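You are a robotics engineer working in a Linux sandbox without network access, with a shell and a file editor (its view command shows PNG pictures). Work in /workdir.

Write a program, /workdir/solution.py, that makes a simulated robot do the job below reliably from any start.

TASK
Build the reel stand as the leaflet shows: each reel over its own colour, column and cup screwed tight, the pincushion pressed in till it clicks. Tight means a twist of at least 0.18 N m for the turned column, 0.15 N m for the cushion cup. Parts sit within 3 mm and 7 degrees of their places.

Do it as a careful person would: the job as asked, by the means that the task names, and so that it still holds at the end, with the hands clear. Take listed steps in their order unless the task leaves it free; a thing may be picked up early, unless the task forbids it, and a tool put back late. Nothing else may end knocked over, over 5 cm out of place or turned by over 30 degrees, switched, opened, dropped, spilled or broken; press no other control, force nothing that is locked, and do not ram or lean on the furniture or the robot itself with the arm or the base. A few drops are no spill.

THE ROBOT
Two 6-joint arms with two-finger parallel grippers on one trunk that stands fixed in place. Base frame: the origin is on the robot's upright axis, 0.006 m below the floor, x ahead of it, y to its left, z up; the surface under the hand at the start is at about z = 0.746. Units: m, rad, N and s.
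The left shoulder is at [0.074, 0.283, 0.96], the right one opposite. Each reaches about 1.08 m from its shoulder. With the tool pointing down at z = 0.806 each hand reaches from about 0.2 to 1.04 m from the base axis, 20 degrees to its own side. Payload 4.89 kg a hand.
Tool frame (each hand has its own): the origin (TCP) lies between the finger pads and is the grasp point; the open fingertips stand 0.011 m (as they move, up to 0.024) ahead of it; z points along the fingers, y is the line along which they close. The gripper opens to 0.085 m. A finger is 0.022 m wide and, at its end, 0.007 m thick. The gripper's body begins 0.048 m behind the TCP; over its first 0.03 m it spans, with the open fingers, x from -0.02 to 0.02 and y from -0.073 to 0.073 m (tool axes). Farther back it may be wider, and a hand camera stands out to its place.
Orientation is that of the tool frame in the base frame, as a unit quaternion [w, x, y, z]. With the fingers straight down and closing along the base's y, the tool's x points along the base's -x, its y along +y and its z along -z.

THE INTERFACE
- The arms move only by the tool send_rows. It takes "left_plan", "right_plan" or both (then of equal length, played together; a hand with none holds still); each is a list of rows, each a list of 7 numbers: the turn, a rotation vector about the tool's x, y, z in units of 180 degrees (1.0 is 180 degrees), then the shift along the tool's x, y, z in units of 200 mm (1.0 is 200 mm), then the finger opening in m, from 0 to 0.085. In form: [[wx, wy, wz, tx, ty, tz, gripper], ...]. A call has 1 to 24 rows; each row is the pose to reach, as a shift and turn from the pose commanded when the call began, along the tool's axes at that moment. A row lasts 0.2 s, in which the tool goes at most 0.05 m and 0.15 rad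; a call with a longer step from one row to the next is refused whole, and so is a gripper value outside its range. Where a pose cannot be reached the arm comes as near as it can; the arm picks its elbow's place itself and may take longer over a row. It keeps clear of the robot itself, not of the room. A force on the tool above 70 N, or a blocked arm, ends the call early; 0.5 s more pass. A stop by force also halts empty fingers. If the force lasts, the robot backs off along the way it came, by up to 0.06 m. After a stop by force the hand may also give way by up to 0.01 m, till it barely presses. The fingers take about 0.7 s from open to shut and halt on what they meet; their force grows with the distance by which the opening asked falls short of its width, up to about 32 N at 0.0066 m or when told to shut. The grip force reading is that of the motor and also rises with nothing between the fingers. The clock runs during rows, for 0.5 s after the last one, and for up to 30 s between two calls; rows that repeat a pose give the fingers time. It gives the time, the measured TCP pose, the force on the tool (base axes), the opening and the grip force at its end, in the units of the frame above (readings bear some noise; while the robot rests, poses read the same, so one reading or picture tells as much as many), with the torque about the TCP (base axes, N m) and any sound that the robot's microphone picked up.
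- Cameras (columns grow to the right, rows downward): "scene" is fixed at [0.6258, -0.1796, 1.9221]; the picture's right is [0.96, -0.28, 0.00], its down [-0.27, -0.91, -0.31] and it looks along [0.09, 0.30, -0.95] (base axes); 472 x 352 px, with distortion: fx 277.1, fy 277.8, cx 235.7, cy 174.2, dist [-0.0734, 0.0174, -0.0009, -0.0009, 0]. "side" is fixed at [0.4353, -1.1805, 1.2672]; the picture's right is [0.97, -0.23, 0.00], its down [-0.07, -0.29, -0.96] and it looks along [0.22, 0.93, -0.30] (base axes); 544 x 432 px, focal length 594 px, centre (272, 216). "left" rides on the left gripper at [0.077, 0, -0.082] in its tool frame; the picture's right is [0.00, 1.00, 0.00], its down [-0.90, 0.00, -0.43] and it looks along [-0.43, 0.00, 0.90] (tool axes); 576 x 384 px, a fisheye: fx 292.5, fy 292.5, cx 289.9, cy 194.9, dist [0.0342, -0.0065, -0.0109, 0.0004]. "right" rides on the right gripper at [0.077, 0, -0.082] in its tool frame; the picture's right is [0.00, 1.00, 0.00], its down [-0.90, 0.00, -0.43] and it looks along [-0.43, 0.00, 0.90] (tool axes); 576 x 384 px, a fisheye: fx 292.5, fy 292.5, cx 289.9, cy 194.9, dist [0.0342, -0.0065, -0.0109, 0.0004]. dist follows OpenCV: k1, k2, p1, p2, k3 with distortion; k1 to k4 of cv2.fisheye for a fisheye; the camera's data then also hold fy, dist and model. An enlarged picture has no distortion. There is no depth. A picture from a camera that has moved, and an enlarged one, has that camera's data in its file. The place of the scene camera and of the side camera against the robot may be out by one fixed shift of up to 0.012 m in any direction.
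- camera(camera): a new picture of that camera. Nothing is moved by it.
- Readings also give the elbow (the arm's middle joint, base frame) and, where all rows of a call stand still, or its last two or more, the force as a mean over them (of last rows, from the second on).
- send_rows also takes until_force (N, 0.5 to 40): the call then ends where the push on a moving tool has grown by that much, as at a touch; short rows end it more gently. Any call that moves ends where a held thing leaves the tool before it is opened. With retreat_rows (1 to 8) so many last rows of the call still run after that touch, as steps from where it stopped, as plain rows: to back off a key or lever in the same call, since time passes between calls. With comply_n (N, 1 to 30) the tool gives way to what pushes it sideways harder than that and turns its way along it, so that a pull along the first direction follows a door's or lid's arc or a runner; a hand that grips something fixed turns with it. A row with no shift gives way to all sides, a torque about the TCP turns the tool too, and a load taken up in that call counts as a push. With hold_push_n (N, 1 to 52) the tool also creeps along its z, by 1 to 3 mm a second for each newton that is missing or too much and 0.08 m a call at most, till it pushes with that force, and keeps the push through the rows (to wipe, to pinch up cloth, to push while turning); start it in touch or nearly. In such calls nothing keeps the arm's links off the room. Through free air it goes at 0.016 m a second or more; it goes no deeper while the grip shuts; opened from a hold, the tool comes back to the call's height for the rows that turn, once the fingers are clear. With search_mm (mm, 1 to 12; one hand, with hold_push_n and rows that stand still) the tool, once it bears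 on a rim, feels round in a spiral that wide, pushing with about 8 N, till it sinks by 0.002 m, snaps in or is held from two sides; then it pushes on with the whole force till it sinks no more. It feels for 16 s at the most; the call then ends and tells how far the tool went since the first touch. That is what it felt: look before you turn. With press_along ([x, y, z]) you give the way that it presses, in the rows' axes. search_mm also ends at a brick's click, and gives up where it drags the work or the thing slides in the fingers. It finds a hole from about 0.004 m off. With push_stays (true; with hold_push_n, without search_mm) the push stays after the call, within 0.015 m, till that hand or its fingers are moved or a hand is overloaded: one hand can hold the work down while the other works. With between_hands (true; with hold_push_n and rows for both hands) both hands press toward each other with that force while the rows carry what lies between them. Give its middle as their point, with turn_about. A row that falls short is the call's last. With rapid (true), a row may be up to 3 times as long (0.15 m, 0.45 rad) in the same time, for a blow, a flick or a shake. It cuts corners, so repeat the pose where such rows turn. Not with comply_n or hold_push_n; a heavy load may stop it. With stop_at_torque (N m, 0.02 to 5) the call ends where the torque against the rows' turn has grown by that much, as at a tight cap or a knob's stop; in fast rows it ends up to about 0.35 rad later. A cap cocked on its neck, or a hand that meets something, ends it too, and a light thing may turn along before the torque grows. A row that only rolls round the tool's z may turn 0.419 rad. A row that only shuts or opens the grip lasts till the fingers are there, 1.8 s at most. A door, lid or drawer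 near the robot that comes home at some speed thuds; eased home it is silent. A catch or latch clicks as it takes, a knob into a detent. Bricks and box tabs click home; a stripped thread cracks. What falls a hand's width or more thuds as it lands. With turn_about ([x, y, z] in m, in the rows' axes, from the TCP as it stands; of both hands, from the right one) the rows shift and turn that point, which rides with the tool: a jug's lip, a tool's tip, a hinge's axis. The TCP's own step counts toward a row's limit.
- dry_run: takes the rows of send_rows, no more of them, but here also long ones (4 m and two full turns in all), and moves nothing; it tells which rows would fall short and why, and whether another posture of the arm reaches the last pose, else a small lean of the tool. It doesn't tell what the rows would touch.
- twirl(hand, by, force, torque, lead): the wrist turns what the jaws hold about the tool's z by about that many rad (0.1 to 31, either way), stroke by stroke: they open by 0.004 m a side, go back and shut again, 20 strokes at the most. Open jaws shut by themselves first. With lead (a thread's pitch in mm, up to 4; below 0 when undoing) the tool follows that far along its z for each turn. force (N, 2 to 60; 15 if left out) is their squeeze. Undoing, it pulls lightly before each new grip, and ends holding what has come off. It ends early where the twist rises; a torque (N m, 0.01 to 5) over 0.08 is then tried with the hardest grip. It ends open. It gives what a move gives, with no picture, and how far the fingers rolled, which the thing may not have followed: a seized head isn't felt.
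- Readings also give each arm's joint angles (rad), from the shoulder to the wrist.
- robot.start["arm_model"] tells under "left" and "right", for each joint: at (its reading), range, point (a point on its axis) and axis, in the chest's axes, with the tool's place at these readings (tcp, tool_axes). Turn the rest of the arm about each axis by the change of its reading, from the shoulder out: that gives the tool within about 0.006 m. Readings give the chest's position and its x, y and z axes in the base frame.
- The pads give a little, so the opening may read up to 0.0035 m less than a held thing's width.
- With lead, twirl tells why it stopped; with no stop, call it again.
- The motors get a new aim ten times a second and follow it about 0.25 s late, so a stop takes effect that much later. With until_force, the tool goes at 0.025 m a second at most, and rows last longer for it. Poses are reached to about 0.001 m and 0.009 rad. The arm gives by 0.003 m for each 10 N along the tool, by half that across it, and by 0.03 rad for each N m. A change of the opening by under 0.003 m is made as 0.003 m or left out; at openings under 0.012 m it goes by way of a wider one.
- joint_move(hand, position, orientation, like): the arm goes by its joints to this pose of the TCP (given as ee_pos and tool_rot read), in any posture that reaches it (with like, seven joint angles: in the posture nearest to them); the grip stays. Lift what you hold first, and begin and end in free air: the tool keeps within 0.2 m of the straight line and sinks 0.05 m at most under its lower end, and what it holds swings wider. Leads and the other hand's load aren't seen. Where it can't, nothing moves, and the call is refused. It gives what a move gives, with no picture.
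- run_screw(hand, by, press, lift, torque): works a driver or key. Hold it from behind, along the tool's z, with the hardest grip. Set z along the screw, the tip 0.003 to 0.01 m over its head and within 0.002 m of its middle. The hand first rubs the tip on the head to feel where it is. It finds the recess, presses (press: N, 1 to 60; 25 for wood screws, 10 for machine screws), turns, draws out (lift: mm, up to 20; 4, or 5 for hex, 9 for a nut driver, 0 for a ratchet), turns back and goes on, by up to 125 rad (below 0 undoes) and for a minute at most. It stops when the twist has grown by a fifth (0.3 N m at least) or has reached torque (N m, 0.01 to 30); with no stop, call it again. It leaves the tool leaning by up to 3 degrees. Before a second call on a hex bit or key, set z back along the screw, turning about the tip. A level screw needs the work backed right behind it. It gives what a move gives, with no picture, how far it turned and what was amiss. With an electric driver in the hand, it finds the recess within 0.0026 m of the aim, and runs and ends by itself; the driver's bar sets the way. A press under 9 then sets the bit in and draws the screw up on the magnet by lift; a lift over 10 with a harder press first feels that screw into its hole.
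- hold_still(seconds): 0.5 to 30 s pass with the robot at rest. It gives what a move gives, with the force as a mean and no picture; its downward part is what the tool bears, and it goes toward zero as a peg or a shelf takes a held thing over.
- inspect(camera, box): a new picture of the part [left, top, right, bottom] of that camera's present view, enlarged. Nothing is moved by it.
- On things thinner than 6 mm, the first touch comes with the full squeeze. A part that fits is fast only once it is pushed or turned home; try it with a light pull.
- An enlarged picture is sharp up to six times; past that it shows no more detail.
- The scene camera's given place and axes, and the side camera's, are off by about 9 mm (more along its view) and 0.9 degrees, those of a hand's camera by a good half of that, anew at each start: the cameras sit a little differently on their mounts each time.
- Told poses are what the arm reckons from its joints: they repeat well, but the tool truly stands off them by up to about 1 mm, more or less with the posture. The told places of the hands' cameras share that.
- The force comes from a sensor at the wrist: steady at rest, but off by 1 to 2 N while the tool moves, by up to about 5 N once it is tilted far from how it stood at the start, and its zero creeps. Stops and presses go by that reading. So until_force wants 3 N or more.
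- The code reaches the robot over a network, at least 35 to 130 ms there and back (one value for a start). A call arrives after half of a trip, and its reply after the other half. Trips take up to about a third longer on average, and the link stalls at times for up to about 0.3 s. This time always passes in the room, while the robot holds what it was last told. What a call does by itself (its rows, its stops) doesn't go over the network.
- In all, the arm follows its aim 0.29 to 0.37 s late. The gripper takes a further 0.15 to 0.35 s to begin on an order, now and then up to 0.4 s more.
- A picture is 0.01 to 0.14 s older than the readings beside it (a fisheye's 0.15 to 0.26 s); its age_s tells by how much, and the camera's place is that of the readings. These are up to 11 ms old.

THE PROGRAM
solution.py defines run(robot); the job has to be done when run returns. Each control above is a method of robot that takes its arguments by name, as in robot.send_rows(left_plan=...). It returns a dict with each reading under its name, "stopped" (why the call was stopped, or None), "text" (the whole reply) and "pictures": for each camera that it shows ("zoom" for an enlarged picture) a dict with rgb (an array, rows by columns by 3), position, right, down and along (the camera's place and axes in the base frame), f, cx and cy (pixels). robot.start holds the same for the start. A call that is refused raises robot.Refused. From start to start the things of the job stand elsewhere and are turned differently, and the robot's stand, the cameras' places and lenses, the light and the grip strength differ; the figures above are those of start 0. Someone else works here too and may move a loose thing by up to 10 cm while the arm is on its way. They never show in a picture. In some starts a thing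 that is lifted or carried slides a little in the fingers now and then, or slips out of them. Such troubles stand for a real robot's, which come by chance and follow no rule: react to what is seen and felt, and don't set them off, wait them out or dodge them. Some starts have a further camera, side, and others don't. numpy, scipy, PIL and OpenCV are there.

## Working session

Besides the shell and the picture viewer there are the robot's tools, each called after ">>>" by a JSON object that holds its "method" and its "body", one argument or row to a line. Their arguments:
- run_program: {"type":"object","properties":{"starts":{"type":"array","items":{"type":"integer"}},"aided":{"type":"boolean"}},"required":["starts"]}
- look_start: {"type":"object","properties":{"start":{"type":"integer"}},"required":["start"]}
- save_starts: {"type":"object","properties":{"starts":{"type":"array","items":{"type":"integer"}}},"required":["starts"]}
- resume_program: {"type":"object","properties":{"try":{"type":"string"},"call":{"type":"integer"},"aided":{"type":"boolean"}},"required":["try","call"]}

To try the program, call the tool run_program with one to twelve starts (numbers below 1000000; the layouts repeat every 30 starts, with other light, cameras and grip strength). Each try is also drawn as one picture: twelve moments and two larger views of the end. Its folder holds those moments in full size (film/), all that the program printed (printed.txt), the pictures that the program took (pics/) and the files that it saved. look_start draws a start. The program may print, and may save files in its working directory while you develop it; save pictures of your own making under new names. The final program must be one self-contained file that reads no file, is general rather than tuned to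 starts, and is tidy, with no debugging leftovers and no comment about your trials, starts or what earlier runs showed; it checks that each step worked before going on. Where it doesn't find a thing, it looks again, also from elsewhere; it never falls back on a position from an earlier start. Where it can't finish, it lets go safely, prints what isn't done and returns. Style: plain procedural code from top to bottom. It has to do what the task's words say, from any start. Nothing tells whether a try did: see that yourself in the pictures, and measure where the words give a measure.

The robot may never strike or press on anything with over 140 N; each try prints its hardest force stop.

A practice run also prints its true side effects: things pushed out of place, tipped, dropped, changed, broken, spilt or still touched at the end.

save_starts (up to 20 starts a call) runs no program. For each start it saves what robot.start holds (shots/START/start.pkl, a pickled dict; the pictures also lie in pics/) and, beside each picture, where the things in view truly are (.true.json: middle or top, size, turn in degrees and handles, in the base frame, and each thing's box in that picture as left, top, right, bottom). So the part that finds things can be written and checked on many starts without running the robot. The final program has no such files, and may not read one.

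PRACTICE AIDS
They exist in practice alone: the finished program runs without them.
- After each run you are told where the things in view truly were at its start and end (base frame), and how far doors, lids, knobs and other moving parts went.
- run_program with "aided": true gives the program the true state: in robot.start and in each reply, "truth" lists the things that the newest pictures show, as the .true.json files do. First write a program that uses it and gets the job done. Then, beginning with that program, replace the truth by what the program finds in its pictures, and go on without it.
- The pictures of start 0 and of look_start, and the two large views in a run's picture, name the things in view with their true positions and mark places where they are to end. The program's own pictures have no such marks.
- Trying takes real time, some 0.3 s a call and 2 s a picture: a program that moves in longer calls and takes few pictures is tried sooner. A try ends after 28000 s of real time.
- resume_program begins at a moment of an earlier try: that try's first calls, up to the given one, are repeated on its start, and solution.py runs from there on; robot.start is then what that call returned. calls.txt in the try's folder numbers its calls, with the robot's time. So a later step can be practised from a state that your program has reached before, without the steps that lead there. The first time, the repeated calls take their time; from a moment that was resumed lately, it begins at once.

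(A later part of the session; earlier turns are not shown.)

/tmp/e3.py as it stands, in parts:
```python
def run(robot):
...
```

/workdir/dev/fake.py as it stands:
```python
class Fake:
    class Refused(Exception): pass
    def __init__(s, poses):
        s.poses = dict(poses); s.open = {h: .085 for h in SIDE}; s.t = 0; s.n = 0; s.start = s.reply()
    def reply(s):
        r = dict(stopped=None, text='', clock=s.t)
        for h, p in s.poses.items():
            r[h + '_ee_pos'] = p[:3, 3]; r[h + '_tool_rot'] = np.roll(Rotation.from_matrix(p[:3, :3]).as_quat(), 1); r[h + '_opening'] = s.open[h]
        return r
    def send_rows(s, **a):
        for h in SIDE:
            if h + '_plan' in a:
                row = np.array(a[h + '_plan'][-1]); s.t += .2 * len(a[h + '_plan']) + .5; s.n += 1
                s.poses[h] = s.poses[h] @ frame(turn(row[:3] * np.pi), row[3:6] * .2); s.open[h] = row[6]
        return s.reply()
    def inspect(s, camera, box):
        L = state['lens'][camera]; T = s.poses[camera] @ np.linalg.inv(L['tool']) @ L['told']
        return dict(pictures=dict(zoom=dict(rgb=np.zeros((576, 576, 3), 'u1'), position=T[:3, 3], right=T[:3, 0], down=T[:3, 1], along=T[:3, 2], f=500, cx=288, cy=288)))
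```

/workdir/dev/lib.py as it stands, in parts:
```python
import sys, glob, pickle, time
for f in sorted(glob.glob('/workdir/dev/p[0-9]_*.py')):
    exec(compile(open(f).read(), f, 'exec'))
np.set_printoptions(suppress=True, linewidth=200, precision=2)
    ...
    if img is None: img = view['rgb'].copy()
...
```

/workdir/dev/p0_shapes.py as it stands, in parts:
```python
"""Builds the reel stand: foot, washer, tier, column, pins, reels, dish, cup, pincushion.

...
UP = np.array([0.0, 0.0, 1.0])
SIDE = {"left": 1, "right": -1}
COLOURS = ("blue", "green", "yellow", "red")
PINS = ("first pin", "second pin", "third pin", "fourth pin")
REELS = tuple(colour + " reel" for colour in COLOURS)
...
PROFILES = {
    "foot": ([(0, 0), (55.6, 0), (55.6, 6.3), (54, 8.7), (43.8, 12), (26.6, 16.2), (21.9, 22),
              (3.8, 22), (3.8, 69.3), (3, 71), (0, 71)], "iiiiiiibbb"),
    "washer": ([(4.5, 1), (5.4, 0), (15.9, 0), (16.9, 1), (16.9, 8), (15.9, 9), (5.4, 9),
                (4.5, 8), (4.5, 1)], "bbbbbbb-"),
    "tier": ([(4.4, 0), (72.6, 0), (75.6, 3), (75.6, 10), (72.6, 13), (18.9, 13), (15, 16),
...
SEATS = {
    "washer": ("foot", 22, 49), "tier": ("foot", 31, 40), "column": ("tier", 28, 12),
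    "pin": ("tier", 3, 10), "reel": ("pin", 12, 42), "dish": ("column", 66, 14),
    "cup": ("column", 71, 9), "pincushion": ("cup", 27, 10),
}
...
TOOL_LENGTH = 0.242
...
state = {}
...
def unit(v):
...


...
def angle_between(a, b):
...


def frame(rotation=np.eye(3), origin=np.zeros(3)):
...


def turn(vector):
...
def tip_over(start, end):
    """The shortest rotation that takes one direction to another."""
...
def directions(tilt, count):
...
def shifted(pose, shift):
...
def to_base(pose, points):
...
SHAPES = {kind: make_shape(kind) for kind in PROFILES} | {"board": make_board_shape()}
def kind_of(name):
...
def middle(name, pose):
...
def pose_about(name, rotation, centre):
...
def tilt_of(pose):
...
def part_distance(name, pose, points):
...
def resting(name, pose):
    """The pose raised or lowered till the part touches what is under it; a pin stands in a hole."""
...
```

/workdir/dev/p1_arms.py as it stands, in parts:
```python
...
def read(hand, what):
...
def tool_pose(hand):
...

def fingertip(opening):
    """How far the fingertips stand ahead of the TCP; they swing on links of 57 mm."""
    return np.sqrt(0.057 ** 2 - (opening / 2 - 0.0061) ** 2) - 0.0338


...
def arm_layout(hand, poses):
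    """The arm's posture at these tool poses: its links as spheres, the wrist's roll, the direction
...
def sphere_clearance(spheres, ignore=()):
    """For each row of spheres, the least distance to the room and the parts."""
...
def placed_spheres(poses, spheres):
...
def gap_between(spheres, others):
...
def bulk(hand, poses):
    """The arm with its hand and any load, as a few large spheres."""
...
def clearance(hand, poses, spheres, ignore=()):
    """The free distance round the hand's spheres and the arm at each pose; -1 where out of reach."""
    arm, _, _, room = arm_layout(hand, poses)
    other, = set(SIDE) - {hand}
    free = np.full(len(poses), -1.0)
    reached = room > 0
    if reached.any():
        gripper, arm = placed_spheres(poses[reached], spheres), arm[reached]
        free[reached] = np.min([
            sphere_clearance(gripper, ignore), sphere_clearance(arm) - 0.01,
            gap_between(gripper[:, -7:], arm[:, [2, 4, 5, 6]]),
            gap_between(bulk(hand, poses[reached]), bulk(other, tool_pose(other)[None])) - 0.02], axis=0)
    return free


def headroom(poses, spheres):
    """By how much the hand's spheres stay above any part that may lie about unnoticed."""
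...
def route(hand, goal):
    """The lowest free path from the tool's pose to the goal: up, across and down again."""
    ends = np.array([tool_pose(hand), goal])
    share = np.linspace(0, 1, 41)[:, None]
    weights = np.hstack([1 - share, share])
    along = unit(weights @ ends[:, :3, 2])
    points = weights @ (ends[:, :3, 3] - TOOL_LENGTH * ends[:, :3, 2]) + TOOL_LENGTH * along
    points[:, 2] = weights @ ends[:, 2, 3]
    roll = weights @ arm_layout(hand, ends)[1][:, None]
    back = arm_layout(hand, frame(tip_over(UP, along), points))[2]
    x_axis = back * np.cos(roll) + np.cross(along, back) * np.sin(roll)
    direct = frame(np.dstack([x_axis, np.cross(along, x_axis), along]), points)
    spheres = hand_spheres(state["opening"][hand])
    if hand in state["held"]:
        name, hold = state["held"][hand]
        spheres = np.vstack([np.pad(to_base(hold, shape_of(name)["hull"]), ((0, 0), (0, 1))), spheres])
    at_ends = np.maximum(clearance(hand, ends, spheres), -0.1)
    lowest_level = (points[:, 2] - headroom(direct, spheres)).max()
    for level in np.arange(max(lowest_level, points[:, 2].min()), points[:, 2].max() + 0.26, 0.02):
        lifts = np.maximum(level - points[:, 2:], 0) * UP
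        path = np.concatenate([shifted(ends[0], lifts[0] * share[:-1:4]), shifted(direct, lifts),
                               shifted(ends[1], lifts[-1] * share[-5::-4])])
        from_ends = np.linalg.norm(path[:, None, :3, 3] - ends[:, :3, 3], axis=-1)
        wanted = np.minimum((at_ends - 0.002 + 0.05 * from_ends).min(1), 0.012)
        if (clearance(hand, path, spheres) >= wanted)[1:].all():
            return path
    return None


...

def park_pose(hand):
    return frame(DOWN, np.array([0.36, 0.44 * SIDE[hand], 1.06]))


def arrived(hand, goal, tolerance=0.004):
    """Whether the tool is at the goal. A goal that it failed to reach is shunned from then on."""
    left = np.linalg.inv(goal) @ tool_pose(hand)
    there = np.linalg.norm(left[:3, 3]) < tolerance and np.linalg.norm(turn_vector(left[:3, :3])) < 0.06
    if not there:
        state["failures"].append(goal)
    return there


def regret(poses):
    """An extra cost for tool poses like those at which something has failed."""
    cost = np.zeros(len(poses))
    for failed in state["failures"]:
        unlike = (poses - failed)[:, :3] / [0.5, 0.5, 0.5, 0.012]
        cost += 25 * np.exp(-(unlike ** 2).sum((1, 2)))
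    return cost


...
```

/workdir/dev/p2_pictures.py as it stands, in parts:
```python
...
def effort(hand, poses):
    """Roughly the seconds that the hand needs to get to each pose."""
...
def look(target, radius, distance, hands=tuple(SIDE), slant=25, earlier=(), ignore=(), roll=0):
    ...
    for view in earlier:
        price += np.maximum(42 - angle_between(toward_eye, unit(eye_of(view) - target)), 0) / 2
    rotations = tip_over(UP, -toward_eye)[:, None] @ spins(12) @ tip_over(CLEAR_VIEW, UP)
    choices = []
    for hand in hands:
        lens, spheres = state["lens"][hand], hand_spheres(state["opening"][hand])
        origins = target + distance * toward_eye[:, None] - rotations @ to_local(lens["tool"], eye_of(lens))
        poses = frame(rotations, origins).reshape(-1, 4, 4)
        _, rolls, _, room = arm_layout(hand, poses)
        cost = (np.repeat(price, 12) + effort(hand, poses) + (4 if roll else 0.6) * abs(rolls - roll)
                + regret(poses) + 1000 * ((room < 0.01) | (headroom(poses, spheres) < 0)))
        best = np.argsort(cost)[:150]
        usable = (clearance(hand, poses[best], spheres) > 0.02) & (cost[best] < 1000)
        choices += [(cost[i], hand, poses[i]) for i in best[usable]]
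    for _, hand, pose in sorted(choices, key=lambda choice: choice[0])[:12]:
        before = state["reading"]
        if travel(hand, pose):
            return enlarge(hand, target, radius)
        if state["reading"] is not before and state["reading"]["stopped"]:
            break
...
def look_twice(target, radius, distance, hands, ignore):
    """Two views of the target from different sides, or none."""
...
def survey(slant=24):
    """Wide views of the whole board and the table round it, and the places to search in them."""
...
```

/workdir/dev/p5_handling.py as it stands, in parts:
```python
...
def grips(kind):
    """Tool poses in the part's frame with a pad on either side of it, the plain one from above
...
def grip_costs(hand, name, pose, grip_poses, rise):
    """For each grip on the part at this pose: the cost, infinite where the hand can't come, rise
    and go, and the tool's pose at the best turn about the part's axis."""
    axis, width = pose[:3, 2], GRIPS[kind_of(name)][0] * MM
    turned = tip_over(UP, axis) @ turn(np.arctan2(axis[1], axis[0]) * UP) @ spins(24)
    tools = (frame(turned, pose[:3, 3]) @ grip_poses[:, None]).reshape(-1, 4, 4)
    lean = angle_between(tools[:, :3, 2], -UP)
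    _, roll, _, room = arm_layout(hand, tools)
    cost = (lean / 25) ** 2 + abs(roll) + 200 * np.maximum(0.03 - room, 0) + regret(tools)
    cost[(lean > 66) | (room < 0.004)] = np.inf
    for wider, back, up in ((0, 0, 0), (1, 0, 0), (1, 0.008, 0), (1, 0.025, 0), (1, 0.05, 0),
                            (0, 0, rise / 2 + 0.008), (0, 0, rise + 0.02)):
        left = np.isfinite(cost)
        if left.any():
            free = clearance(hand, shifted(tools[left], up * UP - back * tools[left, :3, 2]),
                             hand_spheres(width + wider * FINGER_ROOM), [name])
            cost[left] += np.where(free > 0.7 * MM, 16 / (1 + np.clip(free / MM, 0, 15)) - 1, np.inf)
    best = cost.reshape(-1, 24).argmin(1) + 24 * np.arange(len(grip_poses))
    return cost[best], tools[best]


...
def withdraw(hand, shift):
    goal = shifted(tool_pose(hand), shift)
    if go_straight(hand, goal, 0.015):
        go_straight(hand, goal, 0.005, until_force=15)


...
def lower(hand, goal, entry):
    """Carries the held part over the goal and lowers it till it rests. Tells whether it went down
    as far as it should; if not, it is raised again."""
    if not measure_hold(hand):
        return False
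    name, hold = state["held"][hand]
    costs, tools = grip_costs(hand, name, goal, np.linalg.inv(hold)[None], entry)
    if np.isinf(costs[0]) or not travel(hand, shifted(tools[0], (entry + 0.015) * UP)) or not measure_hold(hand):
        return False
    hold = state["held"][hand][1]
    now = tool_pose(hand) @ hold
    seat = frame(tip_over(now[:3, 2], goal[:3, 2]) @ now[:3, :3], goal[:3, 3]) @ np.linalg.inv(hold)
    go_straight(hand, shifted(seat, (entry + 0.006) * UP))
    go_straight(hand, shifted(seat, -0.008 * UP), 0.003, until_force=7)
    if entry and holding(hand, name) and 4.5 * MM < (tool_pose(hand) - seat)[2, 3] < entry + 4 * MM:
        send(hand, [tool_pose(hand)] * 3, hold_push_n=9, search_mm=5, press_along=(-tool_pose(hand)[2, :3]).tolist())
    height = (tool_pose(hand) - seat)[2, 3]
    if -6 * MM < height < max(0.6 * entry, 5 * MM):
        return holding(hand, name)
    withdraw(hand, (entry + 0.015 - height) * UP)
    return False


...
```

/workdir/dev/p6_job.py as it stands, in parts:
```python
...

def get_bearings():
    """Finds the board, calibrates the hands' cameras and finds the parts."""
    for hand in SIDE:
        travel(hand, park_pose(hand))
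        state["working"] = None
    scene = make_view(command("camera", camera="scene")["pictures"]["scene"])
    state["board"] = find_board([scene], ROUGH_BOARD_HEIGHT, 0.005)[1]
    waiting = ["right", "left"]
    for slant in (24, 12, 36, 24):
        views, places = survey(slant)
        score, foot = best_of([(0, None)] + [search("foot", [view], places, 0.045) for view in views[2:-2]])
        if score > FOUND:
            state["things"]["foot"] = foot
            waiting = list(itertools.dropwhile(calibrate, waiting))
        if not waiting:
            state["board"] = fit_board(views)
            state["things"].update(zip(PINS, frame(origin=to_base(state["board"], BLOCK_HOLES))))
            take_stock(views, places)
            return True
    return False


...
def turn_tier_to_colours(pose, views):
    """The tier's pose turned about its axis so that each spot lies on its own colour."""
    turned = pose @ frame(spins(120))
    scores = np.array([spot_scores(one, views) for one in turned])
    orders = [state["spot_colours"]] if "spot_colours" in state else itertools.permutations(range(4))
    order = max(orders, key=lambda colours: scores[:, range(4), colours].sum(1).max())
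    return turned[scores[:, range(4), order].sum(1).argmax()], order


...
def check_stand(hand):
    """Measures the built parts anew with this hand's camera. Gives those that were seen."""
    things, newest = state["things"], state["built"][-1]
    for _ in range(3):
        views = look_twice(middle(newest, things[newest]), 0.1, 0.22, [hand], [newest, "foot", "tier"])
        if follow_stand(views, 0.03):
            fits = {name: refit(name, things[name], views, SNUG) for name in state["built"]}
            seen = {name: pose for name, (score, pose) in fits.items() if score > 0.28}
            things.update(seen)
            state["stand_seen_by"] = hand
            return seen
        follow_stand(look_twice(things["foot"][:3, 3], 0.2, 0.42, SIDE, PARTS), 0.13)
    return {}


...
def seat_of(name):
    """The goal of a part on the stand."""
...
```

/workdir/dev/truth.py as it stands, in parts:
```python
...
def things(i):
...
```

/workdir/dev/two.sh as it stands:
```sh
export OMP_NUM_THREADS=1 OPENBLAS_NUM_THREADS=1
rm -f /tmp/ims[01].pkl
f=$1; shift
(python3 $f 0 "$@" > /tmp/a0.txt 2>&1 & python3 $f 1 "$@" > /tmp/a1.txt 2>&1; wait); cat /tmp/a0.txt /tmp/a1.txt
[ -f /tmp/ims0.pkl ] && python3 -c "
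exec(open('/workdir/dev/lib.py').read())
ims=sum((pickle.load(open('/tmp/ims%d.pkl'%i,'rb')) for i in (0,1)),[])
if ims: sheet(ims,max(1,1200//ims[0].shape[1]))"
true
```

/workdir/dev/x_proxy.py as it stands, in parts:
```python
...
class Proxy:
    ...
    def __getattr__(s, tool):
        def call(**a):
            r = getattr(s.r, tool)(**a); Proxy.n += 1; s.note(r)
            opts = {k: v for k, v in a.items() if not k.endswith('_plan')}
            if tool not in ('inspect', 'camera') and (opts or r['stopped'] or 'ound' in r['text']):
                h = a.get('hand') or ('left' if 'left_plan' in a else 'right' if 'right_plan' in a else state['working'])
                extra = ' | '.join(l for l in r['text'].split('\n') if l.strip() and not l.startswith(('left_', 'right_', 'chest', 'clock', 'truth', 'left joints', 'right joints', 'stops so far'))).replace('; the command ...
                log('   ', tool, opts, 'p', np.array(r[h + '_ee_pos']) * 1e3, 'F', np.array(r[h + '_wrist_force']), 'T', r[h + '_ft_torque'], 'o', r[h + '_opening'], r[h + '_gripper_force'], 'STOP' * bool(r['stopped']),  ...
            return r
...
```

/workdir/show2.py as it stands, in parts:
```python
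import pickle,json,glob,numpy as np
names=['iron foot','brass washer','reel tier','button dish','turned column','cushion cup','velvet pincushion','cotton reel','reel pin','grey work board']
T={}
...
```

```bash
cd /workdir && cat > dev/sim.py <<'EOF'
exec(open('/workdir/dev/lib.py').read()); exec(open('/workdir/dev/fake.py').read())
sys.path.insert(0,'/workdir/dev'); import truth as TR, os
KNOWN={int(f.split('/')[3][9:])%30:pickle.load(open(f,'rb')) for f in glob.glob('/workdir/runs/015_*/true.pkl')}
def layout(i,rng):
    th=TR.things(i); pins=[o for o in th if o['name']=='reel pin']; a=np.radians(pins[0]['yaw']+90); R=turn(a*UP)
    b=frame(R,np.mean([p['centre'] for p in pins],0)-R@[.07,-.18,.029]); state.update(board=b,built=[],things={})
    if i in KNOWN:
        dz=b[2,3]+.002-KNOWN[i]['first pin'][2,3]
        return b,{n:shifted(p,dz*UP) for n,p in KNOWN[i].items()}
    W={}; names={'pin':list(PINS),'reel':list(rng.permutation(REELS))}
    for o in sorted(th,key=lambda o:o.get('tilt',0)):
        k=kind_of(o['name'])
        if k not in PROFILES: continue
        c=[pose_about(k,tip_over(UP,ax),np.array(o['centre'])) for ax in directions(o['tilt'],90)]
        def bad(p): return max(abs((resting(k,p)-p)[2,3]),.0012)+sum(.001*(part_distance(n,q,to_base(p,SHAPES[k]['skin'][:,:3]))==0).sum() for n,q in W.items())+rng.random()*1e-4
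        W[str(names[k].pop()) if k in names else k]=min(c,key=bad)
    return b,W
class Sim(Fake):
    def hold_still(s,seconds): s.t+=seconds; return s.reply()
    def inspect(s,**a): return dict(s.reply(),**Fake.inspect(s,**a))
    def twirl(s,**a): s.t+=60; return dict(s.reply(),stopped='twist')
    def send_rows(s,**a):
        Fake.send_rows(s,**a); h='left' if 'left_plan' in a else 'right'
        rows=np.array([[0]*7]+a[h+'_plan']); assert np.linalg.norm(np.diff(rows[:,3:6],axis=0),axis=1).max()<=.25
        if 'hold_push_n' in a: return dict(s.reply(),text='heard: snap')
        if a.get('until_force')==5: return dict(s.reply(),stopped='touch')
        return s.reply()
_gs=go_straight
def go_straight(hand,goal,step=.02,**o):
    return _gs(hand,shifted(goal,.008*UP) if 'until_force' in o and hand in state['held'] else goal,step,**o)
def get_bearings():
    state.update(board=B,things=dict(W)); survey(); return True
def examine(name,hands):
    if not look_twice(middle(name,W[name]),.05,.22,hands,[name]): OUT.append('NOLOOK'); return False
    state['things'][name]=W[name]; return True
def check_stand(hand):
    n=state['built'][-1]
    if not look_twice(middle(n,W[n]),.1,.22,[hand],[n,'foot','tier']): OUT.append('NOSTANDLOOK'); return {}
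    state['stand_seen_by']=hand; return {n:W[n] for n in state['built']}
def fit(name,pose,*a,**k): return pose,[1]
def holding(*a): return True
def measure_hold(h): return True
def take_stock(*a): pass
def seek(n): return True
_lg,_mp,_tr,_mr=let_go,move_part,travel,make_room
def let_go(hand,name):
    _lg(hand,name); p=state['things'][name]
    if kind_of(name) in ('cup','pincushion') and tilt_of(p)>50:
        ax=unit(p[:3,2]*[1,1,0])*np.sin(1.21)+UP*np.cos(1.21); p=resting(name,pose_about(name,tip_over(UP,ax),middle(name,p)))
    W[name]=p
def travel(h,g):
    ok=_tr(h,g)
    if not ok and sys._getframe(1).f_code.co_name!='look': OUT.append('NOROUTE:'+sys._getframe(1).f_code.co_name)
    return ok
def make_room(n): OUT.append('ROOM:'+n); return _mr(n)
def move_part(name,plan):
    g=np.linalg.inv(plan['start'])@plan['tool']; G,C=grips(kind_of(name)); k=np.abs(G-g).sum((1,2)).argmin(); pitch=angle_between(g[:3,2],-UP)
    c=grip_costs(plan['hand'],name,plan['start'],g[None],.02)[0][0],grip_costs(plan['hand'],name,plan['goal'][1],g[None],plan['goal'][2])[0][0]
    direct=name!='foot' and SEATS[kind_of(name)][0] in [kind_of(b) for b in state['built']] and np.array_equal(plan['goal'][1],seat_of(name)[1])
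    if pitch>1 or not direct or sum(c)>25: OUT.append('%s(%s T%.0f p%.0f v%.0f c%.0f+%.0f%s)'%(name[:4],plan['hand'][0],tilt_of(plan['start']),pitch,C[k]-pitch/10,*c,'' if direct else ' >T%.0f'%tilt_of(plan['goal'][1])))
    ok=_mp(name,plan)
    if not ok: OUT.append('FAILED')
    return ok
_run=build
def build(n):
    state['spot_colours']=ORD; return _run(n)
def simulate(i,seed,change=None):
    global B,W,OUT,ORD
    rng=np.random.default_rng(seed); B,W=layout(i,rng); OUT=[]; ORD=tuple(rng.permutation(4).tolist()); t0=time.time()
    if change: change(rng)
    st=TR.start(i); state['reading']=st; r=Sim({h:tool_pose(h) for h in SIDE}); r.start=st
    g=globals(); gb=get_bearings
    def start():
        r.poses={h:park_pose(h) for h in SIDE}; state['reading']=r.reply(); return gb()
    g['get_bearings']=start; g['print']=lambda s:OUT.append(s[:40]) if 'Not' in s else None
    try: run(r)
    finally: del g['print']; g['get_bearings']=gb
    return '%d %.0fs cpu%.0f '%(i,r.t,time.time()-t0)+' '.join(OUT)
if __name__=='__main__' and sys.argv[0].endswith('sim.py'):
    for i in ([int(a) for a in sys.argv[2:]] or range(30))[int(sys.argv[1])::2]: print(simulate(i,i),flush=True)
EOF
bash dev/two.sh dev/sim.py 0 8 2 6
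```

```text
0 433s cpu14 foot(l T0 p0 v-0 c0+0 >T0) colu(l T91 p60 v0 c10+6) firs(l T0 p20 v0 c1+2) seco(l T0 p30 v-0 c3+1) thir(l T0 p30 v-0 c2+1) four(l T0 p30 v8 c6+3) NOSTANDLOOK Not done: green reel, yellow reel, red r
2 786s cpu32 foot(l T1 p0 v-0 c0+0 >T0) colu(l T102 p40 v0 c10+3) firs(l T0 p10 v0 c0+1) seco(l T0 p20 v-0 c1+1) thir(l T0 p10 v0 c2+0) four(l T0 p20 v0 c2+2) blue(l T1 p10 v0 c2+1) yell(r T97 p60 v0 c5+10) dish(r T1 p10 v4 c10+0) NOROUTE:lower NOROUTE:lower NOROUTE:lower NOROUTE:lower NOROUTE:lower FAILED NOSTANDLOOK Not done: pincushion
8 642s cpu40 foot(l T0 p0 v0 c0+0 >T0) colu(l T91 p50 v0 c10+4) blue(l T0 p20 v-0 c3+4) NOROUTE:reach_round FAILED dish(r T0 p10 v0 c7+0) NOROUTE:lower NOROUTE:lower FAILED cup(r T0 p40 v0 c3+3) NOROUTE:lower NOROUTE:lower NOROUTE:lower NOROUTE:lower NOROUTE:lower NOROUTE:lower FAILED NOROUTE:travel NOLOOK NOLOOK NOLOOK NOLOOK NOLOOK NOLOOK NOLOOK NOLOOK NOLOOK NOLOOK NOLOOK Not done: cup, pincushion
6 751s cpu32 foot(l T0 p0 v-0 c0+0 >T0) colu(l T91 p60 v0 c8+6) blue(l T0 p10 v0 c2+1) red (l T0 p10 v0 c1+1) pinc(l T66 p10 v-0 c8+2)
```

```bash
cd /workdir && cat > /tmp/s1.py <<'EOF'
exec(open('/workdir/dev/sim.py').read())
_route=route; cnt=[0]
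def route(hand,goal):
    p=_route(hand,goal)
    if p is None and cnt[0]<3:
        cnt[0]+=1
        global clearance
        _c=clearance; k=[0]
        def clearance(h,poses,sp,ig=()):
            f=_c(h,poses,sp,ig); k[0]+=1
            if k[0] in (1,2,4):
                i=f.argmin(); P=poses[i:i+1]; arm,roll,_,room=arm_layout(h,P); g=placed_spheres(P,sp); o,=set(SIDE)-{h}
                sys.stdout.write('   %s i%d/%d f%.3f at %s z %s room %s roll %s hand %s arm %s self %s other %s\n'%(h,i,len(f),f[i],P[0,:3,3],P[0,:3,2],room,roll,sphere_clearance(g),sphere_clearance(arm),gap_between(g[:,-7:],arm[:,[2,4,5,6]]),gap_between(bulk(h,P),bulk(o,tool_pose(o)[None]))))
            return f
        sys.stdout.write('from %s %s to %s %s %s\n'%(tool_pose(hand)[:3,3],tool_pose(hand)[:3,2],goal[:3,3],goal[:3,2],sys._getframe(3).f_code.co_name)); _route(hand,goal); clearance=_c
    return p
i=int(sys.argv[2+int(sys.argv[1])]); print(simulate(i,i))
EOF
bash dev/two.sh /tmp/s1.py 0 8
```

```text
0 433s cpu14 foot(l T0 p0 v-0 c0+0 >T0) colu(l T91 p60 v0 c10+6) firs(l T0 p20 v0 c1+2) seco(l T0 p30 v-0 c3+1) thir(l T0 p30 v-0 c2+1) four(l T0 p30 v8 c6+3) NOSTANDLOOK Not done: green reel, yellow reel, red r
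from [ 0.5  -0.36  0.88] [-0.39 -0.28 -0.88] to [ 0.47 -0.39  0.84] [-0.17 -0.3  -0.94] reach_round
   left i1/2 f0.024 at [ 0.47 -0.39  0.84] z [-0.17 -0.3  -0.94] room [0.05] roll [1.2] hand [0.03] arm [0.12] self [0.07] other [0.04]
   left i25/61 f0.010 at [ 0.49 -0.37  0.87] z [-0.31 -0.29 -0.91] room [0.03] roll [-1.04] hand [0.08] arm [0.12] self [0.08] other [0.03]
   left i27/61 f0.002 at [ 0.49 -0.37  0.88] z [-0.3  -0.29 -0.91] room [0.03] roll [-0.86] hand [0.1] arm [0.12] self [0.08] other [0.02]
from [0.41 0.3  0.8 ] [ 0.04  0.17 -0.98] to [ 0.43 -0.01  0.93] [ 0.15  0.09 -0.98] lower
   right i1/2 f0.014 at [ 0.43 -0.01  0.93] z [ 0.15  0.09 -0.98] room [0.15] roll [0.06] hand [0.01] arm [0.12] self [0.06] other [0.32]
   right i46/61 f0.006 at [0.43 0.02 0.92] z [ 0.14  0.09 -0.99] room [0.15] roll [0.02] hand [0.01] arm [0.12] self [0.06] other [0.29]
   right i46/61 f0.006 at [0.43 0.02 0.92] z [ 0.14  0.09 -0.99] room [0.15] roll [0.02] hand [0.01] arm [0.12] self [0.06] other [0.29]
from [0.41 0.3  0.8 ] [ 0.04  0.17 -0.98] to [ 0.43 -0.01  0.93] [ 0.15  0.09 -0.98] lower
   right i1/2 f0.014 at [ 0.43 -0.01  0.93] z [ 0.15  0.09 -0.98] room [0.15] roll [0.06] hand [0.01] arm [0.12] self [0.06] other [0.32]
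   right i46/61 f0.006 at [0.43 0.02 0.92] z [ 0.14  0.09 -0.99] room [0.15] roll [0.02] hand [0.01] arm [0.12] self [0.06] other [0.29]
   right i46/61 f0.006 at [0.43 0.02 0.92] z [ 0.14  0.09 -0.99] room [0.15] roll [0.02] hand [0.01] arm [0.12] self [0.06] other [0.29]
8 642s cpu41 foot(l T0 p0 v0 c0+0 >T0) colu(l T91 p50 v0 c10+4) blue(l T0 p20 v-0 c3+4) NOROUTE:reach_round FAILED dish(r T0 p10 v0 c7+0) NOROUTE:lower NOROUTE:lower FAILED cup(r T0 p40 v0 c3+3) NOROUTE:lower NOROUTE:lower NOROUTE:lower NOROUTE:lower NOROUTE:lower NOROUTE:lower FAILED NOROUTE:travel NOLOOK NOLOOK NOLOOK NOLOOK NOLOOK NOLOOK NOLOOK NOLOOK NOLOOK NOLOOK NOLOOK Not done: cup, pincushion
```

```bash
cd /workdir && python3 - <<'EOF'
s=open('dev/p1_arms.py').read()
a=s.index('def regret('); b=s.index('def travel(')
s=s[:a]+'''def strain(hand, poses):
    """A cost for tool poses near the end of the arm's reach, over on the other arm's side, or like
    those at which something has failed."""
    room = arm_layout(hand, poses)[3]
    wrist_across = -SIDE[hand] * (poses[:, 1, 3] - TOOL_LENGTH * poses[:, 1, 2])
    cost = np.where(room > 0.004, 200 * np.maximum(0.03 - room, 0), np.inf) + 60 * np.maximum(wrist_across - 0.08, 0)
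    for failed in state["failures"]:
        unlike = (poses - failed)[:, :3] / [0.5, 0.5, 0.5, 0.012]
        cost += 25 * np.exp(-(unlike ** 2).sum((1, 2)))
    return cost


'''+s[b:]
s=s.replace('''    lowest_level = (points[:, 2] - headroom(direct, spheres)).max()
    for level in np.arange(max(lowest_level, points[:, 2].min()), points[:, 2].max() + 0.26, 0.02):
        lifts = np.maximum(level - points[:, 2:], 0) * UP
''','''    level = max((points[:, 2] - headroom(direct, spheres)).max(), points[:, 2].min())
    for extra, all_along in itertools.product(np.arange(0, 0.3, 0.02), (0, 0.5)):
        lifts = np.maximum(level + extra - points[:, 2:], all_along * extra) * UP
''')
open('dev/p1_arms.py','w').write(s)
s=open('dev/p2_pictures.py').read()
s=s.replace('''        _, rolls, _, room = arm_layout(hand, poses)
        cost = (np.repeat(price, 12) + effort(hand, poses) + (4 if roll else 0.6) * abs(rolls - roll)
                + regret(poses) + 1000 * ((room < 0.01) | (headroom(poses, spheres) < 0)))
''','''        cost = (np.repeat(price, 12) + effort(hand, poses) + strain(hand, poses)
                + (4 if roll else 0.6) * abs(arm_layout(hand, poses)[1] - roll) + 1000 * (headroom(poses, spheres) < 0))
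''')
open('dev/p2_pictures.py','w').write(s)
s=open('dev/p5_handling.py').read()
s=s.replace('''    _, roll, _, room = arm_layout(hand, tools)
    cost = (lean / 25) ** 2 + abs(roll) + 200 * np.maximum(0.03 - room, 0) + regret(tools)
    cost[(lean > 66) | (room < 0.004)] = np.inf
''','''    cost = np.where(lean < 66, (lean / 25) ** 2, np.inf) + abs(arm_layout(hand, tools)[1]) + strain(hand, tools)
''')
open('dev/p5_handling.py','w').write(s)
EOF
timeout 570 bash dev/two.sh dev/sim.py | sort -n
```

```text
0 59s cpu3 foot(r T0 p20 v-0 c1+1 >T0) NOSTANDLOOK Not done: washer, tier, column, first pi
1 767s cpu29 colu(r T91 p60 v0 c7+6) blue(r T90 p50 v4 c8+6) cup(r T0 p20 v-0 c12+1) pinc(r T69 p20 v-0 c11+3)
2 860s cpu30 foot(r T1 p0 v0 c0+0 >T0) wash(r T1 p20 v20 c12+7) colu(l T102 p40 v0 c10+3) firs(l T0 p10 v0 c0+1) seco(l T0 p20 v-0 c1+1) thir(l T0 p20 v0 c1+1) four(l T0 p20 v0 c2+2) blue(l T1 p10 v0 c2+1) gree(l T0 p10 v0 c4+2) yell(r T97 p60 v0 c5+16) dish(r T1 p20 v8 c18+1) cup(r T1 p40 v-0 c18+3) pinc(r T180 p120 v0 c15+6 >T70) pinc(r T69 p30 v0 c3+4)
3 792s cpu38 foot(r T10 p0 v-0 c0+0 >T0) tier(r T0 p30 v4 c6+2) colu(r T90 p60 v4 c7+6) dish(r T0 p10 v4 c10+0) NOROUTE:lower NOROUTE:lower FAILED cup(r T0 p10 v-0 c1+0)
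4 759s cpu29 colu(l T91 p60 v8 c15+6) firs(l T0 p10 v-0 c2+1) seco(l T0 p10 v0 c0+1) thir(l T0 p10 v0 c0+0) red (l T90 p50 v-0 cinf+7) pinc(l T0 p20 v-0 c2+3)
5 853s cpu34 ROOM:column blue(r T99 p60 v4 c11+8 >T0) colu(r T91 p100 v20 cinf+2 >T70) colu(r T70 p60 v-0 c6+6) gree(r T90 p30 v-0 c12+3)
6 754s cpu33 foot(l T0 p0 v-0 c0+0 >T0) colu(l T91 p60 v0 c8+6) blue(l T0 p10 v0 c2+1) red (l T0 p10 v0 c1+1) pinc(l T66 p10 v-0 c8+2)
7 759s cpu38 tier(r T0 p20 v4 c3+1) colu(r T91 p90 v0 c2+1 >T70) colu(r T70 p60 v-0 c3+6) dish(r T0 p20 v4 c18+1) cup(r T0 p20 v-0 c3+1)
8 597s cpu39 foot(r T0 p0 v0 c0+0 >T0) tier(r T0 p30 v8 c13+2) colu(r T91 p50 v0 c11+4) dish(r T0 p10 v0 c18+0) cup(r T0 p40 v0 c15+3) NOROUTE:lower NOROUTE:lower NOROUTE:lower NOROUTE:lower NOROUTE:lower NOROUTE:lower FAILED NOROUTE:travel NOLOOK NOLOOK NOLOOK NOLOOK NOLOOK NOLOOK NOLOOK NOLOOK NOLOOK NOLOOK NOLOOK Not done: cup, pincushion
9 767s cpu32 foot(l T0 p0 v0 c0+0 >T0) colu(l T82 p50 v0 c8+4) four(l T0 p10 v-0 c0+2) blue(l T0 p10 v0 c1+1) gree(l T0 p10 v0 c2+2) yell(l T0 p10 v0 c1+1) red (l T90 p60 v0 c14+8) pinc(l T68 p10 v0 c7+2)
10 797s cpu34 foot(l T0 p0 v0 c0+0 >T0) colu(l T91 p50 v-0 c7+4) firs(l T0 p20 v-0 c2+3) seco(l T0 p20 v-0 c1+1) thir(l T0 p20 v-0 c1+1) four(l T0 p10 v0 c0+1) blue(l T0 p30 v0 c9+2) gree(l T0 p20 v-0 c9+2) yell(l T0 p20 v0 c10+2) red (l T0 p40 v0 c11+7) pinc(l T0 p20 v-0 c6+3)
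11 807s cpu35 foot(l T0 p0 v0 c0+0 >T0) colu(l T90 p60 v4 c6+6) firs(l T0 p20 v-0 c1+3) seco(l T0 p10 v-0 c0+1) thir(l T0 p10 v-0 c1+0) NOROUTE:lower NOROUTE:lower FAILED thir(l T0 p10 v-0 c0+1) four(l T0 p10 v-0 c1+1) blue(l T0 p30 v0 c10+2) yell(l T0 p10 v0 c3+2)
12 772s cpu34 foot(r T0 p10 v0 c0+0 >T0) tier(r T0 p30 v4 c7+2) colu(r T91 p60 v4 c5+6) yell(r T0 p10 v0 c3+1) cup(r T0 p20 v-0 c6+1)
13 812s cpu35 foot(r T1 p0 v0 c0+0 >T0) colu(l T91 p60 v0 c7+6) firs(l T0 p10 v0 c2+1) seco(l T0 p20 v0 c1+1) thir(l T0 p20 v0 c3+1) four(l T0 p30 v-0 c2+2) gree(l T0 p20 v0 c15+1) yell(l T0 p20 v0 c5+2) pinc(l T67 p10 v0 c13+2)
14 851s cpu28 foot(l T0 p0 v0 c0+0 >T0) colu(l T91 p60 v4 c6+6) firs(l T0 p30 v0 c7+7) seco(l T0 p30 v0 c3+2) thir(l T0 p30 v0 c2+2) four(l T0 p20 v-0 c1+1) blue(l T90 p60 v0 c15+8) gree(l T0 p30 v0 c8+3) pinc(l T180 p130 v0 c12+7 >T70) pinc(l T69 p10 v8 c9+2)
15 90s cpu6 foot(r T0 p0 v-0 c0+0 >T0) NOSTANDLOOK Not done: tier, column, first pin, secon
16 761s cpu41 foot(r T10 p0 v-0 c0+0 >T0) tier(r T0 p10 v0 c7+1) colu(r T90 p50 v-0 c10+4) dish(r T0 p10 v8 c17+0) cup(r T0 p10 v0 c2+0)
17 764s cpu36 foot(l T0 p0 v-0 c0+0 >T0) colu(l T91 p60 v0 c16+6) firs(l T0 p10 v0 c2+1) seco(l T0 p10 v-0 c0+1) thir(l T0 p10 v0 c0+0) blue(l T0 p10 v0 c1+1) gree(l T0 p10 v0 c6+1) yell(l T0 p20 v-0 c4+2) pinc(l T0 p20 v-0 c1+3)
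18 481s cpu20 foot(l T0 p0 v0 c0+0 >T0) colu(l T91 p80 v0 c4+0 >T70) colu(l T70 p60 v8 c6+6) NOROUTE:lower NOROUTE:lower NOROUTE:lower FAILED colu(l T70 p60 v8 c6+6) NOROUTE:lower NOROUTE:lower NOROUTE:lower FAILED colu(l T70 p60 v8 c6+6) NOROUTE:lower NOROUTE:lower NOROUTE:lower FAILED colu(l T70 p60 v8 c6+6) NOROUTE:lower NOROUTE:lower NOROUTE:lower FAILED colu(l T70 p60 v8 c6+6) NOROUTE:lower NOROUTE:lower NOROUTE:lower FAILED colu(l T70 p60 v8 c6+7) NOROUTE:lower NOROUTE:lower NOROUTE:lower FAILED colu(l T70 p60 v8 c6+7) NOROUTE:lower NOROUTE:lower NOROUTE:lower FAILED colu(l T70 p60 v8 c6+7) NOROUTE:lower NOROUTE:lower NOROUTE:lower FAILED colu(l T70 p60 v8 c6+7) NOROUTE:lower NOROUTE:lower NOROUTE:lower FAILED colu(l T70 p60 v8 c6+7) NOROUTE:lower NOROUTE:lower NOROUTE:lower FAILED colu(l T70 p60 v8 c6+7) NOROUTE:lower NOROUTE:lower NOROUTE:lower FAILED Not done: column, first pin, second pin,
19 774s cpu33 tier(r T6 p10 v-0 c5+1) colu(r T91 p60 v8 c10+6) cup(l T70 p60 v0 c2+7) pinc(l T1 p30 v0 c16+4)
20 96s cpu5 foot(r T0 p0 v0 c0+0 >T0) NOSTANDLOOK Not done: tier, column, first pin, secon
21 837s cpu43 foot(r T0 p0 v0 c0+0 >T0) tier(r T7 p30 v8 c13+2) colu(r T91 p90 v0 c4+1 >T70) colu(r T70 p70 v-0 c1+1 >T70) colu(r T70 p60 v-0 c1+6) cup(r T0 p10 v0 c12+0) pinc(r T180 p120 v0 c12+4 >T70) pinc(r T69 p50 v0 c8+9)
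22 65s cpu3 NOSTANDLOOK Not done: tier, column, first pin, secon
23 723s cpu32 colu(l T91 p60 v0 c10+6) blue(l T0 p10 v0 c1+2) gree(l T0 p10 v0 c1+1)
24 799s cpu32 foot(l T0 p0 v0 c0+0 >T0) colu(l T91 p50 v-0 c10+4) firs(l T0 p20 v-0 c1+2) seco(l T0 p10 v0 c0+1) thir(l T0 p10 v0 c0+0) gree(l T0 p20 v-0 c2+3) yell(l T90 p40 v8 c8+4) red (r T0 p10 v0 c1+1) dish(r T0 p30 v8 c23+2)
25 827s cpu33 foot(r T0 p0 v-0 c0+0 >T0) colu(l T91 p50 v-0 c11+4) firs(l T0 p30 v0 c5+3) seco(l T0 p30 v0 c3+2) thir(l T0 p30 v0 c2+2) four(l T0 p20 v-0 c2+1) blue(l T0 p20 v-0 c10+2) gree(r T20 p10 v-0 c1+2) cup(l T0 p10 v0 c0+0)
26 842s cpu30 wash(r T34 p20 v20 c8+7) tier(r T0 p40 v8 c5+3) colu(l T91 p90 v0 c4+1 >T70) colu(l T70 p50 v0 c2+4) firs(l T0 p20 v0 c8+2) seco(l T0 p30 v-0 c11+2) blue(r T90 p50 v0 c10+5) cup(l T70 p20 v-0 c8+1) pinc(l T2 p20 v0 c13+3)
27 807s cpu36 foot(r T0 p0 v0 c0+0 >T0) tier(r T0 p10 v0 c2+1) colu(l T91 p60 v4 c8+6) dish(r T0 p30 v8 c19+1) cup(r T69 p20 v4 c14+1)
28 271s cpu5 colu(l T91 p60 v8 c13+7) NOSTANDLOOK Not done: first pin, second pin, third p
29 148s cpu20 foot(l T10 p0 v0 c0+0 >T0) colu(l T100 p60 v0 cinf+6) NOROUTE:lower NOROUTE:lower NOROUTE:lower NOROUTE:lower NOROUTE:lower FAILED NOLOOK NOLOOK NOLOOK NOLOOK NOLOOK NOLOOK NOLOOK NOLOOK NOLOOK NOLOOK NOLOOK NOROUTE:run Not done: column, first pin, second pin,
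```

```bash
cd /workdir && python3 - <<'EOF'
s=open('dev/p1_arms.py').read()
s=s.replace("bulk(other, tool_pose(other)[None])","bulk(other, park_pose(other)[None])")
p=s[s.index('def park_pose'):s.index('def arrived')]
s=s.replace(p,'').replace('def fingertip(',p+'def fingertip(')
open('dev/p1_arms.py','w').write(s)
EOF
sed -i 's/if pitch>1 or not direct or sum(c)>25/if pitch>21 or (not direct and name!="foot") or sum(c)+C[k]>20/' dev/sim.py
timeout 570 bash dev/two.sh dev/sim.py | sort -n | cut -c1-330
```

```text
0 816s cpu31 colu(l T91 p60 v0 c10+6) seco(l T0 p30 v-0 c3+1)
1 792s cpu33 colu(r T91 p60 v0 c7+6) blue(r T90 p50 v4 c8+6)
2 841s cpu37 colu(l T102 p40 v0 c10+3) yell(r T97 p60 v0 c5+16) pinc(r T180 p120 v0 c15+6 >T70) pinc(r T69 p30 v0 c3+4)
3 812s cpu38 colu(r T90 p60 v4 c7+6)
4 759s cpu29 colu(l T91 p60 v8 c15+6) red (l T90 p50 v-0 cinf+7)
5 842s cpu32 colu(r T91 p100 v20 cinf+2 >T70) blue(r T99 p60 v0 c6+8) gree(r T90 p30 v-0 c12+3)
6 754s cpu33 colu(l T91 p60 v0 c8+6)
7 801s cpu38 colu(r T91 p90 v0 c2+1 >T70) colu(r T70 p60 v-0 c3+6)
8 791s cpu45 colu(l T91 p50 v0 c10+4)
9 767s cpu33 colu(l T82 p50 v0 c8+4) red (l T90 p60 v0 c14+8)
10 805s cpu41 colu(l T91 p50 v-0 c7+4)
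11 821s cpu38 colu(l T90 p60 v4 c6+6) NOROUTE:lower NOROUTE:lower FAILED
12 812s cpu36 colu(r T91 p60 v4 c5+6)
13 828s cpu41 colu(l T91 p60 v0 c7+6)
14 859s cpu32 colu(l T91 p60 v4 c6+6) blue(l T90 p60 v0 c15+8) pinc(l T180 p130 v0 c12+7 >T70)
15 864s cpu37 colu(l T90 p50 v0 c10+4) pinc(r T180 p120 v-0 c14+5 >T70)
16 785s cpu44 colu(r T90 p50 v-0 c10+4)
17 784s cpu38 colu(l T91 p60 v0 c16+6)
18 481s cpu22 colu(l T91 p80 v0 c4+0 >T70) colu(l T70 p60 v8 c6+6) NOROUTE:lower NOROUTE:lower NOROUTE:lower FAILED colu(l T70 p60 v8 c6+6) NOROUTE:lower NOROUTE:lower NOROUTE:lower FAILED colu(l T70 p60 v8 c6+6) NOROUTE:lower NOROUTE:lower NOROUTE:lower FAILED colu(l T70 p60 v8 c6+6) NOROUTE:lower NOROUTE:lower NOROUTE:lower FA
19 773s cpu36 colu(r T91 p60 v8 c10+6) cup(l T70 p60 v0 c2+7)
20 843s cpu38 colu(l T91 p90 v0 c7+1 >T70) colu(l T70 p60 v0 c0+6)
21 830s cpu45 colu(l T91 p80 v0 c7+0 >T70) colu(l T70 p50 v0 c1+4) pinc(l T180 p130 v0 c12+6 >T70)
22 778s cpu36 colu(r T91 p60 v0 c8+6) gree(r T90 p40 v8 c11+3)
23 723s cpu34 colu(l T91 p60 v0 c10+6)
24 795s cpu35 colu(l T91 p50 v-0 c10+4) yell(l T90 p40 v8 c8+4)
25 800s cpu37 colu(l T91 p50 v-0 c11+4)
26 818s cpu34 wash(r T34 p20 v20 c8+7) colu(l T91 p90 v0 c4+1 >T70) colu(l T70 p50 v0 c2+4) blue(r T90 p50 v0 c10+5)
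27 826s cpu35 colu(l T91 p60 v4 c8+6) cup(l T69 p40 v0 c9+5)
28 785s cpu29 colu(l T91 p60 v8 c13+7) gree(r T90 p60 v0 c7+9)
29 148s cpu18 colu(l T100 p60 v0 cinf+6) NOROUTE:lower NOROUTE:lower NOROUTE:lower NOROUTE:lower NOROUTE:lower FAILED NOLOOK NOLOOK NOLOOK NOLOOK NOLOOK NOLOOK NOLOOK NOLOOK NOLOOK NOLOOK NOLOOK NOROUTE:run Not done: column, first pin, second pin,
```

```bash
cd /workdir && sed -i 's/cnt\[0\]<3/cnt[0]<1 and sys._getframe(2).f_code.co_name!="look"/; s/print(simulate(i,i))/simulate(i,i)/' /tmp/s1.py; bash dev/two.sh /tmp/s1.py 11 18; bash dev/two.sh /tmp/s1.py 29 29 | head -4
```

```text
from [ 0.89 -0.    0.83] [ 0.15 -0.09 -0.98] to [0.66 0.14 0.87] [ 0.17 -0.04 -0.98] lower
   left i0/2 f0.010 at [ 0.89 -0.    0.83] z [ 0.15 -0.09 -0.98] room [0.02] roll [0.2] hand [0.01] arm [0.12] self [0.06] other [0.46]
   left i40/61 f-0.007 at [0.71 0.1  0.87] z [ 0.16 -0.06 -0.98] room [0.22] roll [0.07] hand [-0.01] arm [0.12] self [0.06] other [0.38]
   left i40/61 f-0.007 at [0.71 0.1  0.89] z [ 0.16 -0.06 -0.98] room [0.22] roll [0.07] hand [-0.01] arm [0.12] self [0.06] other [0.38]
from [0.87 0.05 0.81] [-0.21 -0.43 -0.88] to [0.7  0.1  0.87] [ 0.84 -0.22 -0.5 ] lower
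   left i1/2 f0.019 at [0.7  0.1  0.87] z [ 0.84 -0.22 -0.5 ] room [0.24] roll [-0.01] hand [0.02] arm [0.12] self [0.06] other [0.4]
   left i47/61 f0.011 at [0.72 0.1  0.87] z [ 0.79 -0.25 -0.55] room [0.26] roll [0.] hand [0.01] arm [0.12] self [0.06] other [0.4]
   left i9/61 f-1.000 at [0.87 0.05 0.86] z [-0.21 -0.43 -0.88] room [-0.] roll [0.12] hand [0.08] arm [0.12] self [0.08] other [0.52]
from [0.82 0.19 0.8 ] [-0.1   0.63 -0.77] to [0.54 0.1  0.89] [ 0.81 -0.29 -0.5 ] lower
   left i0/2 f0.011 at [0.82 0.19 0.8 ] z [-0.1   0.63 -0.77] room [0.03] roll [1.] hand [0.02] arm [0.06] self [0.01] other [0.46]
   left i12/61 f0.011 at [0.81 0.19 0.86] z [-0.06  0.61 -0.79] room [0.05] roll [0.95] hand [0.07] arm [0.08] self [0.01] other [0.44]
   left i12/61 f0.011 at [0.81 0.19 0.88] z [-0.06  0.61 -0.79] room [0.05] roll [0.95] hand [0.08] arm [0.08] self [0.01] other [0.44]
```

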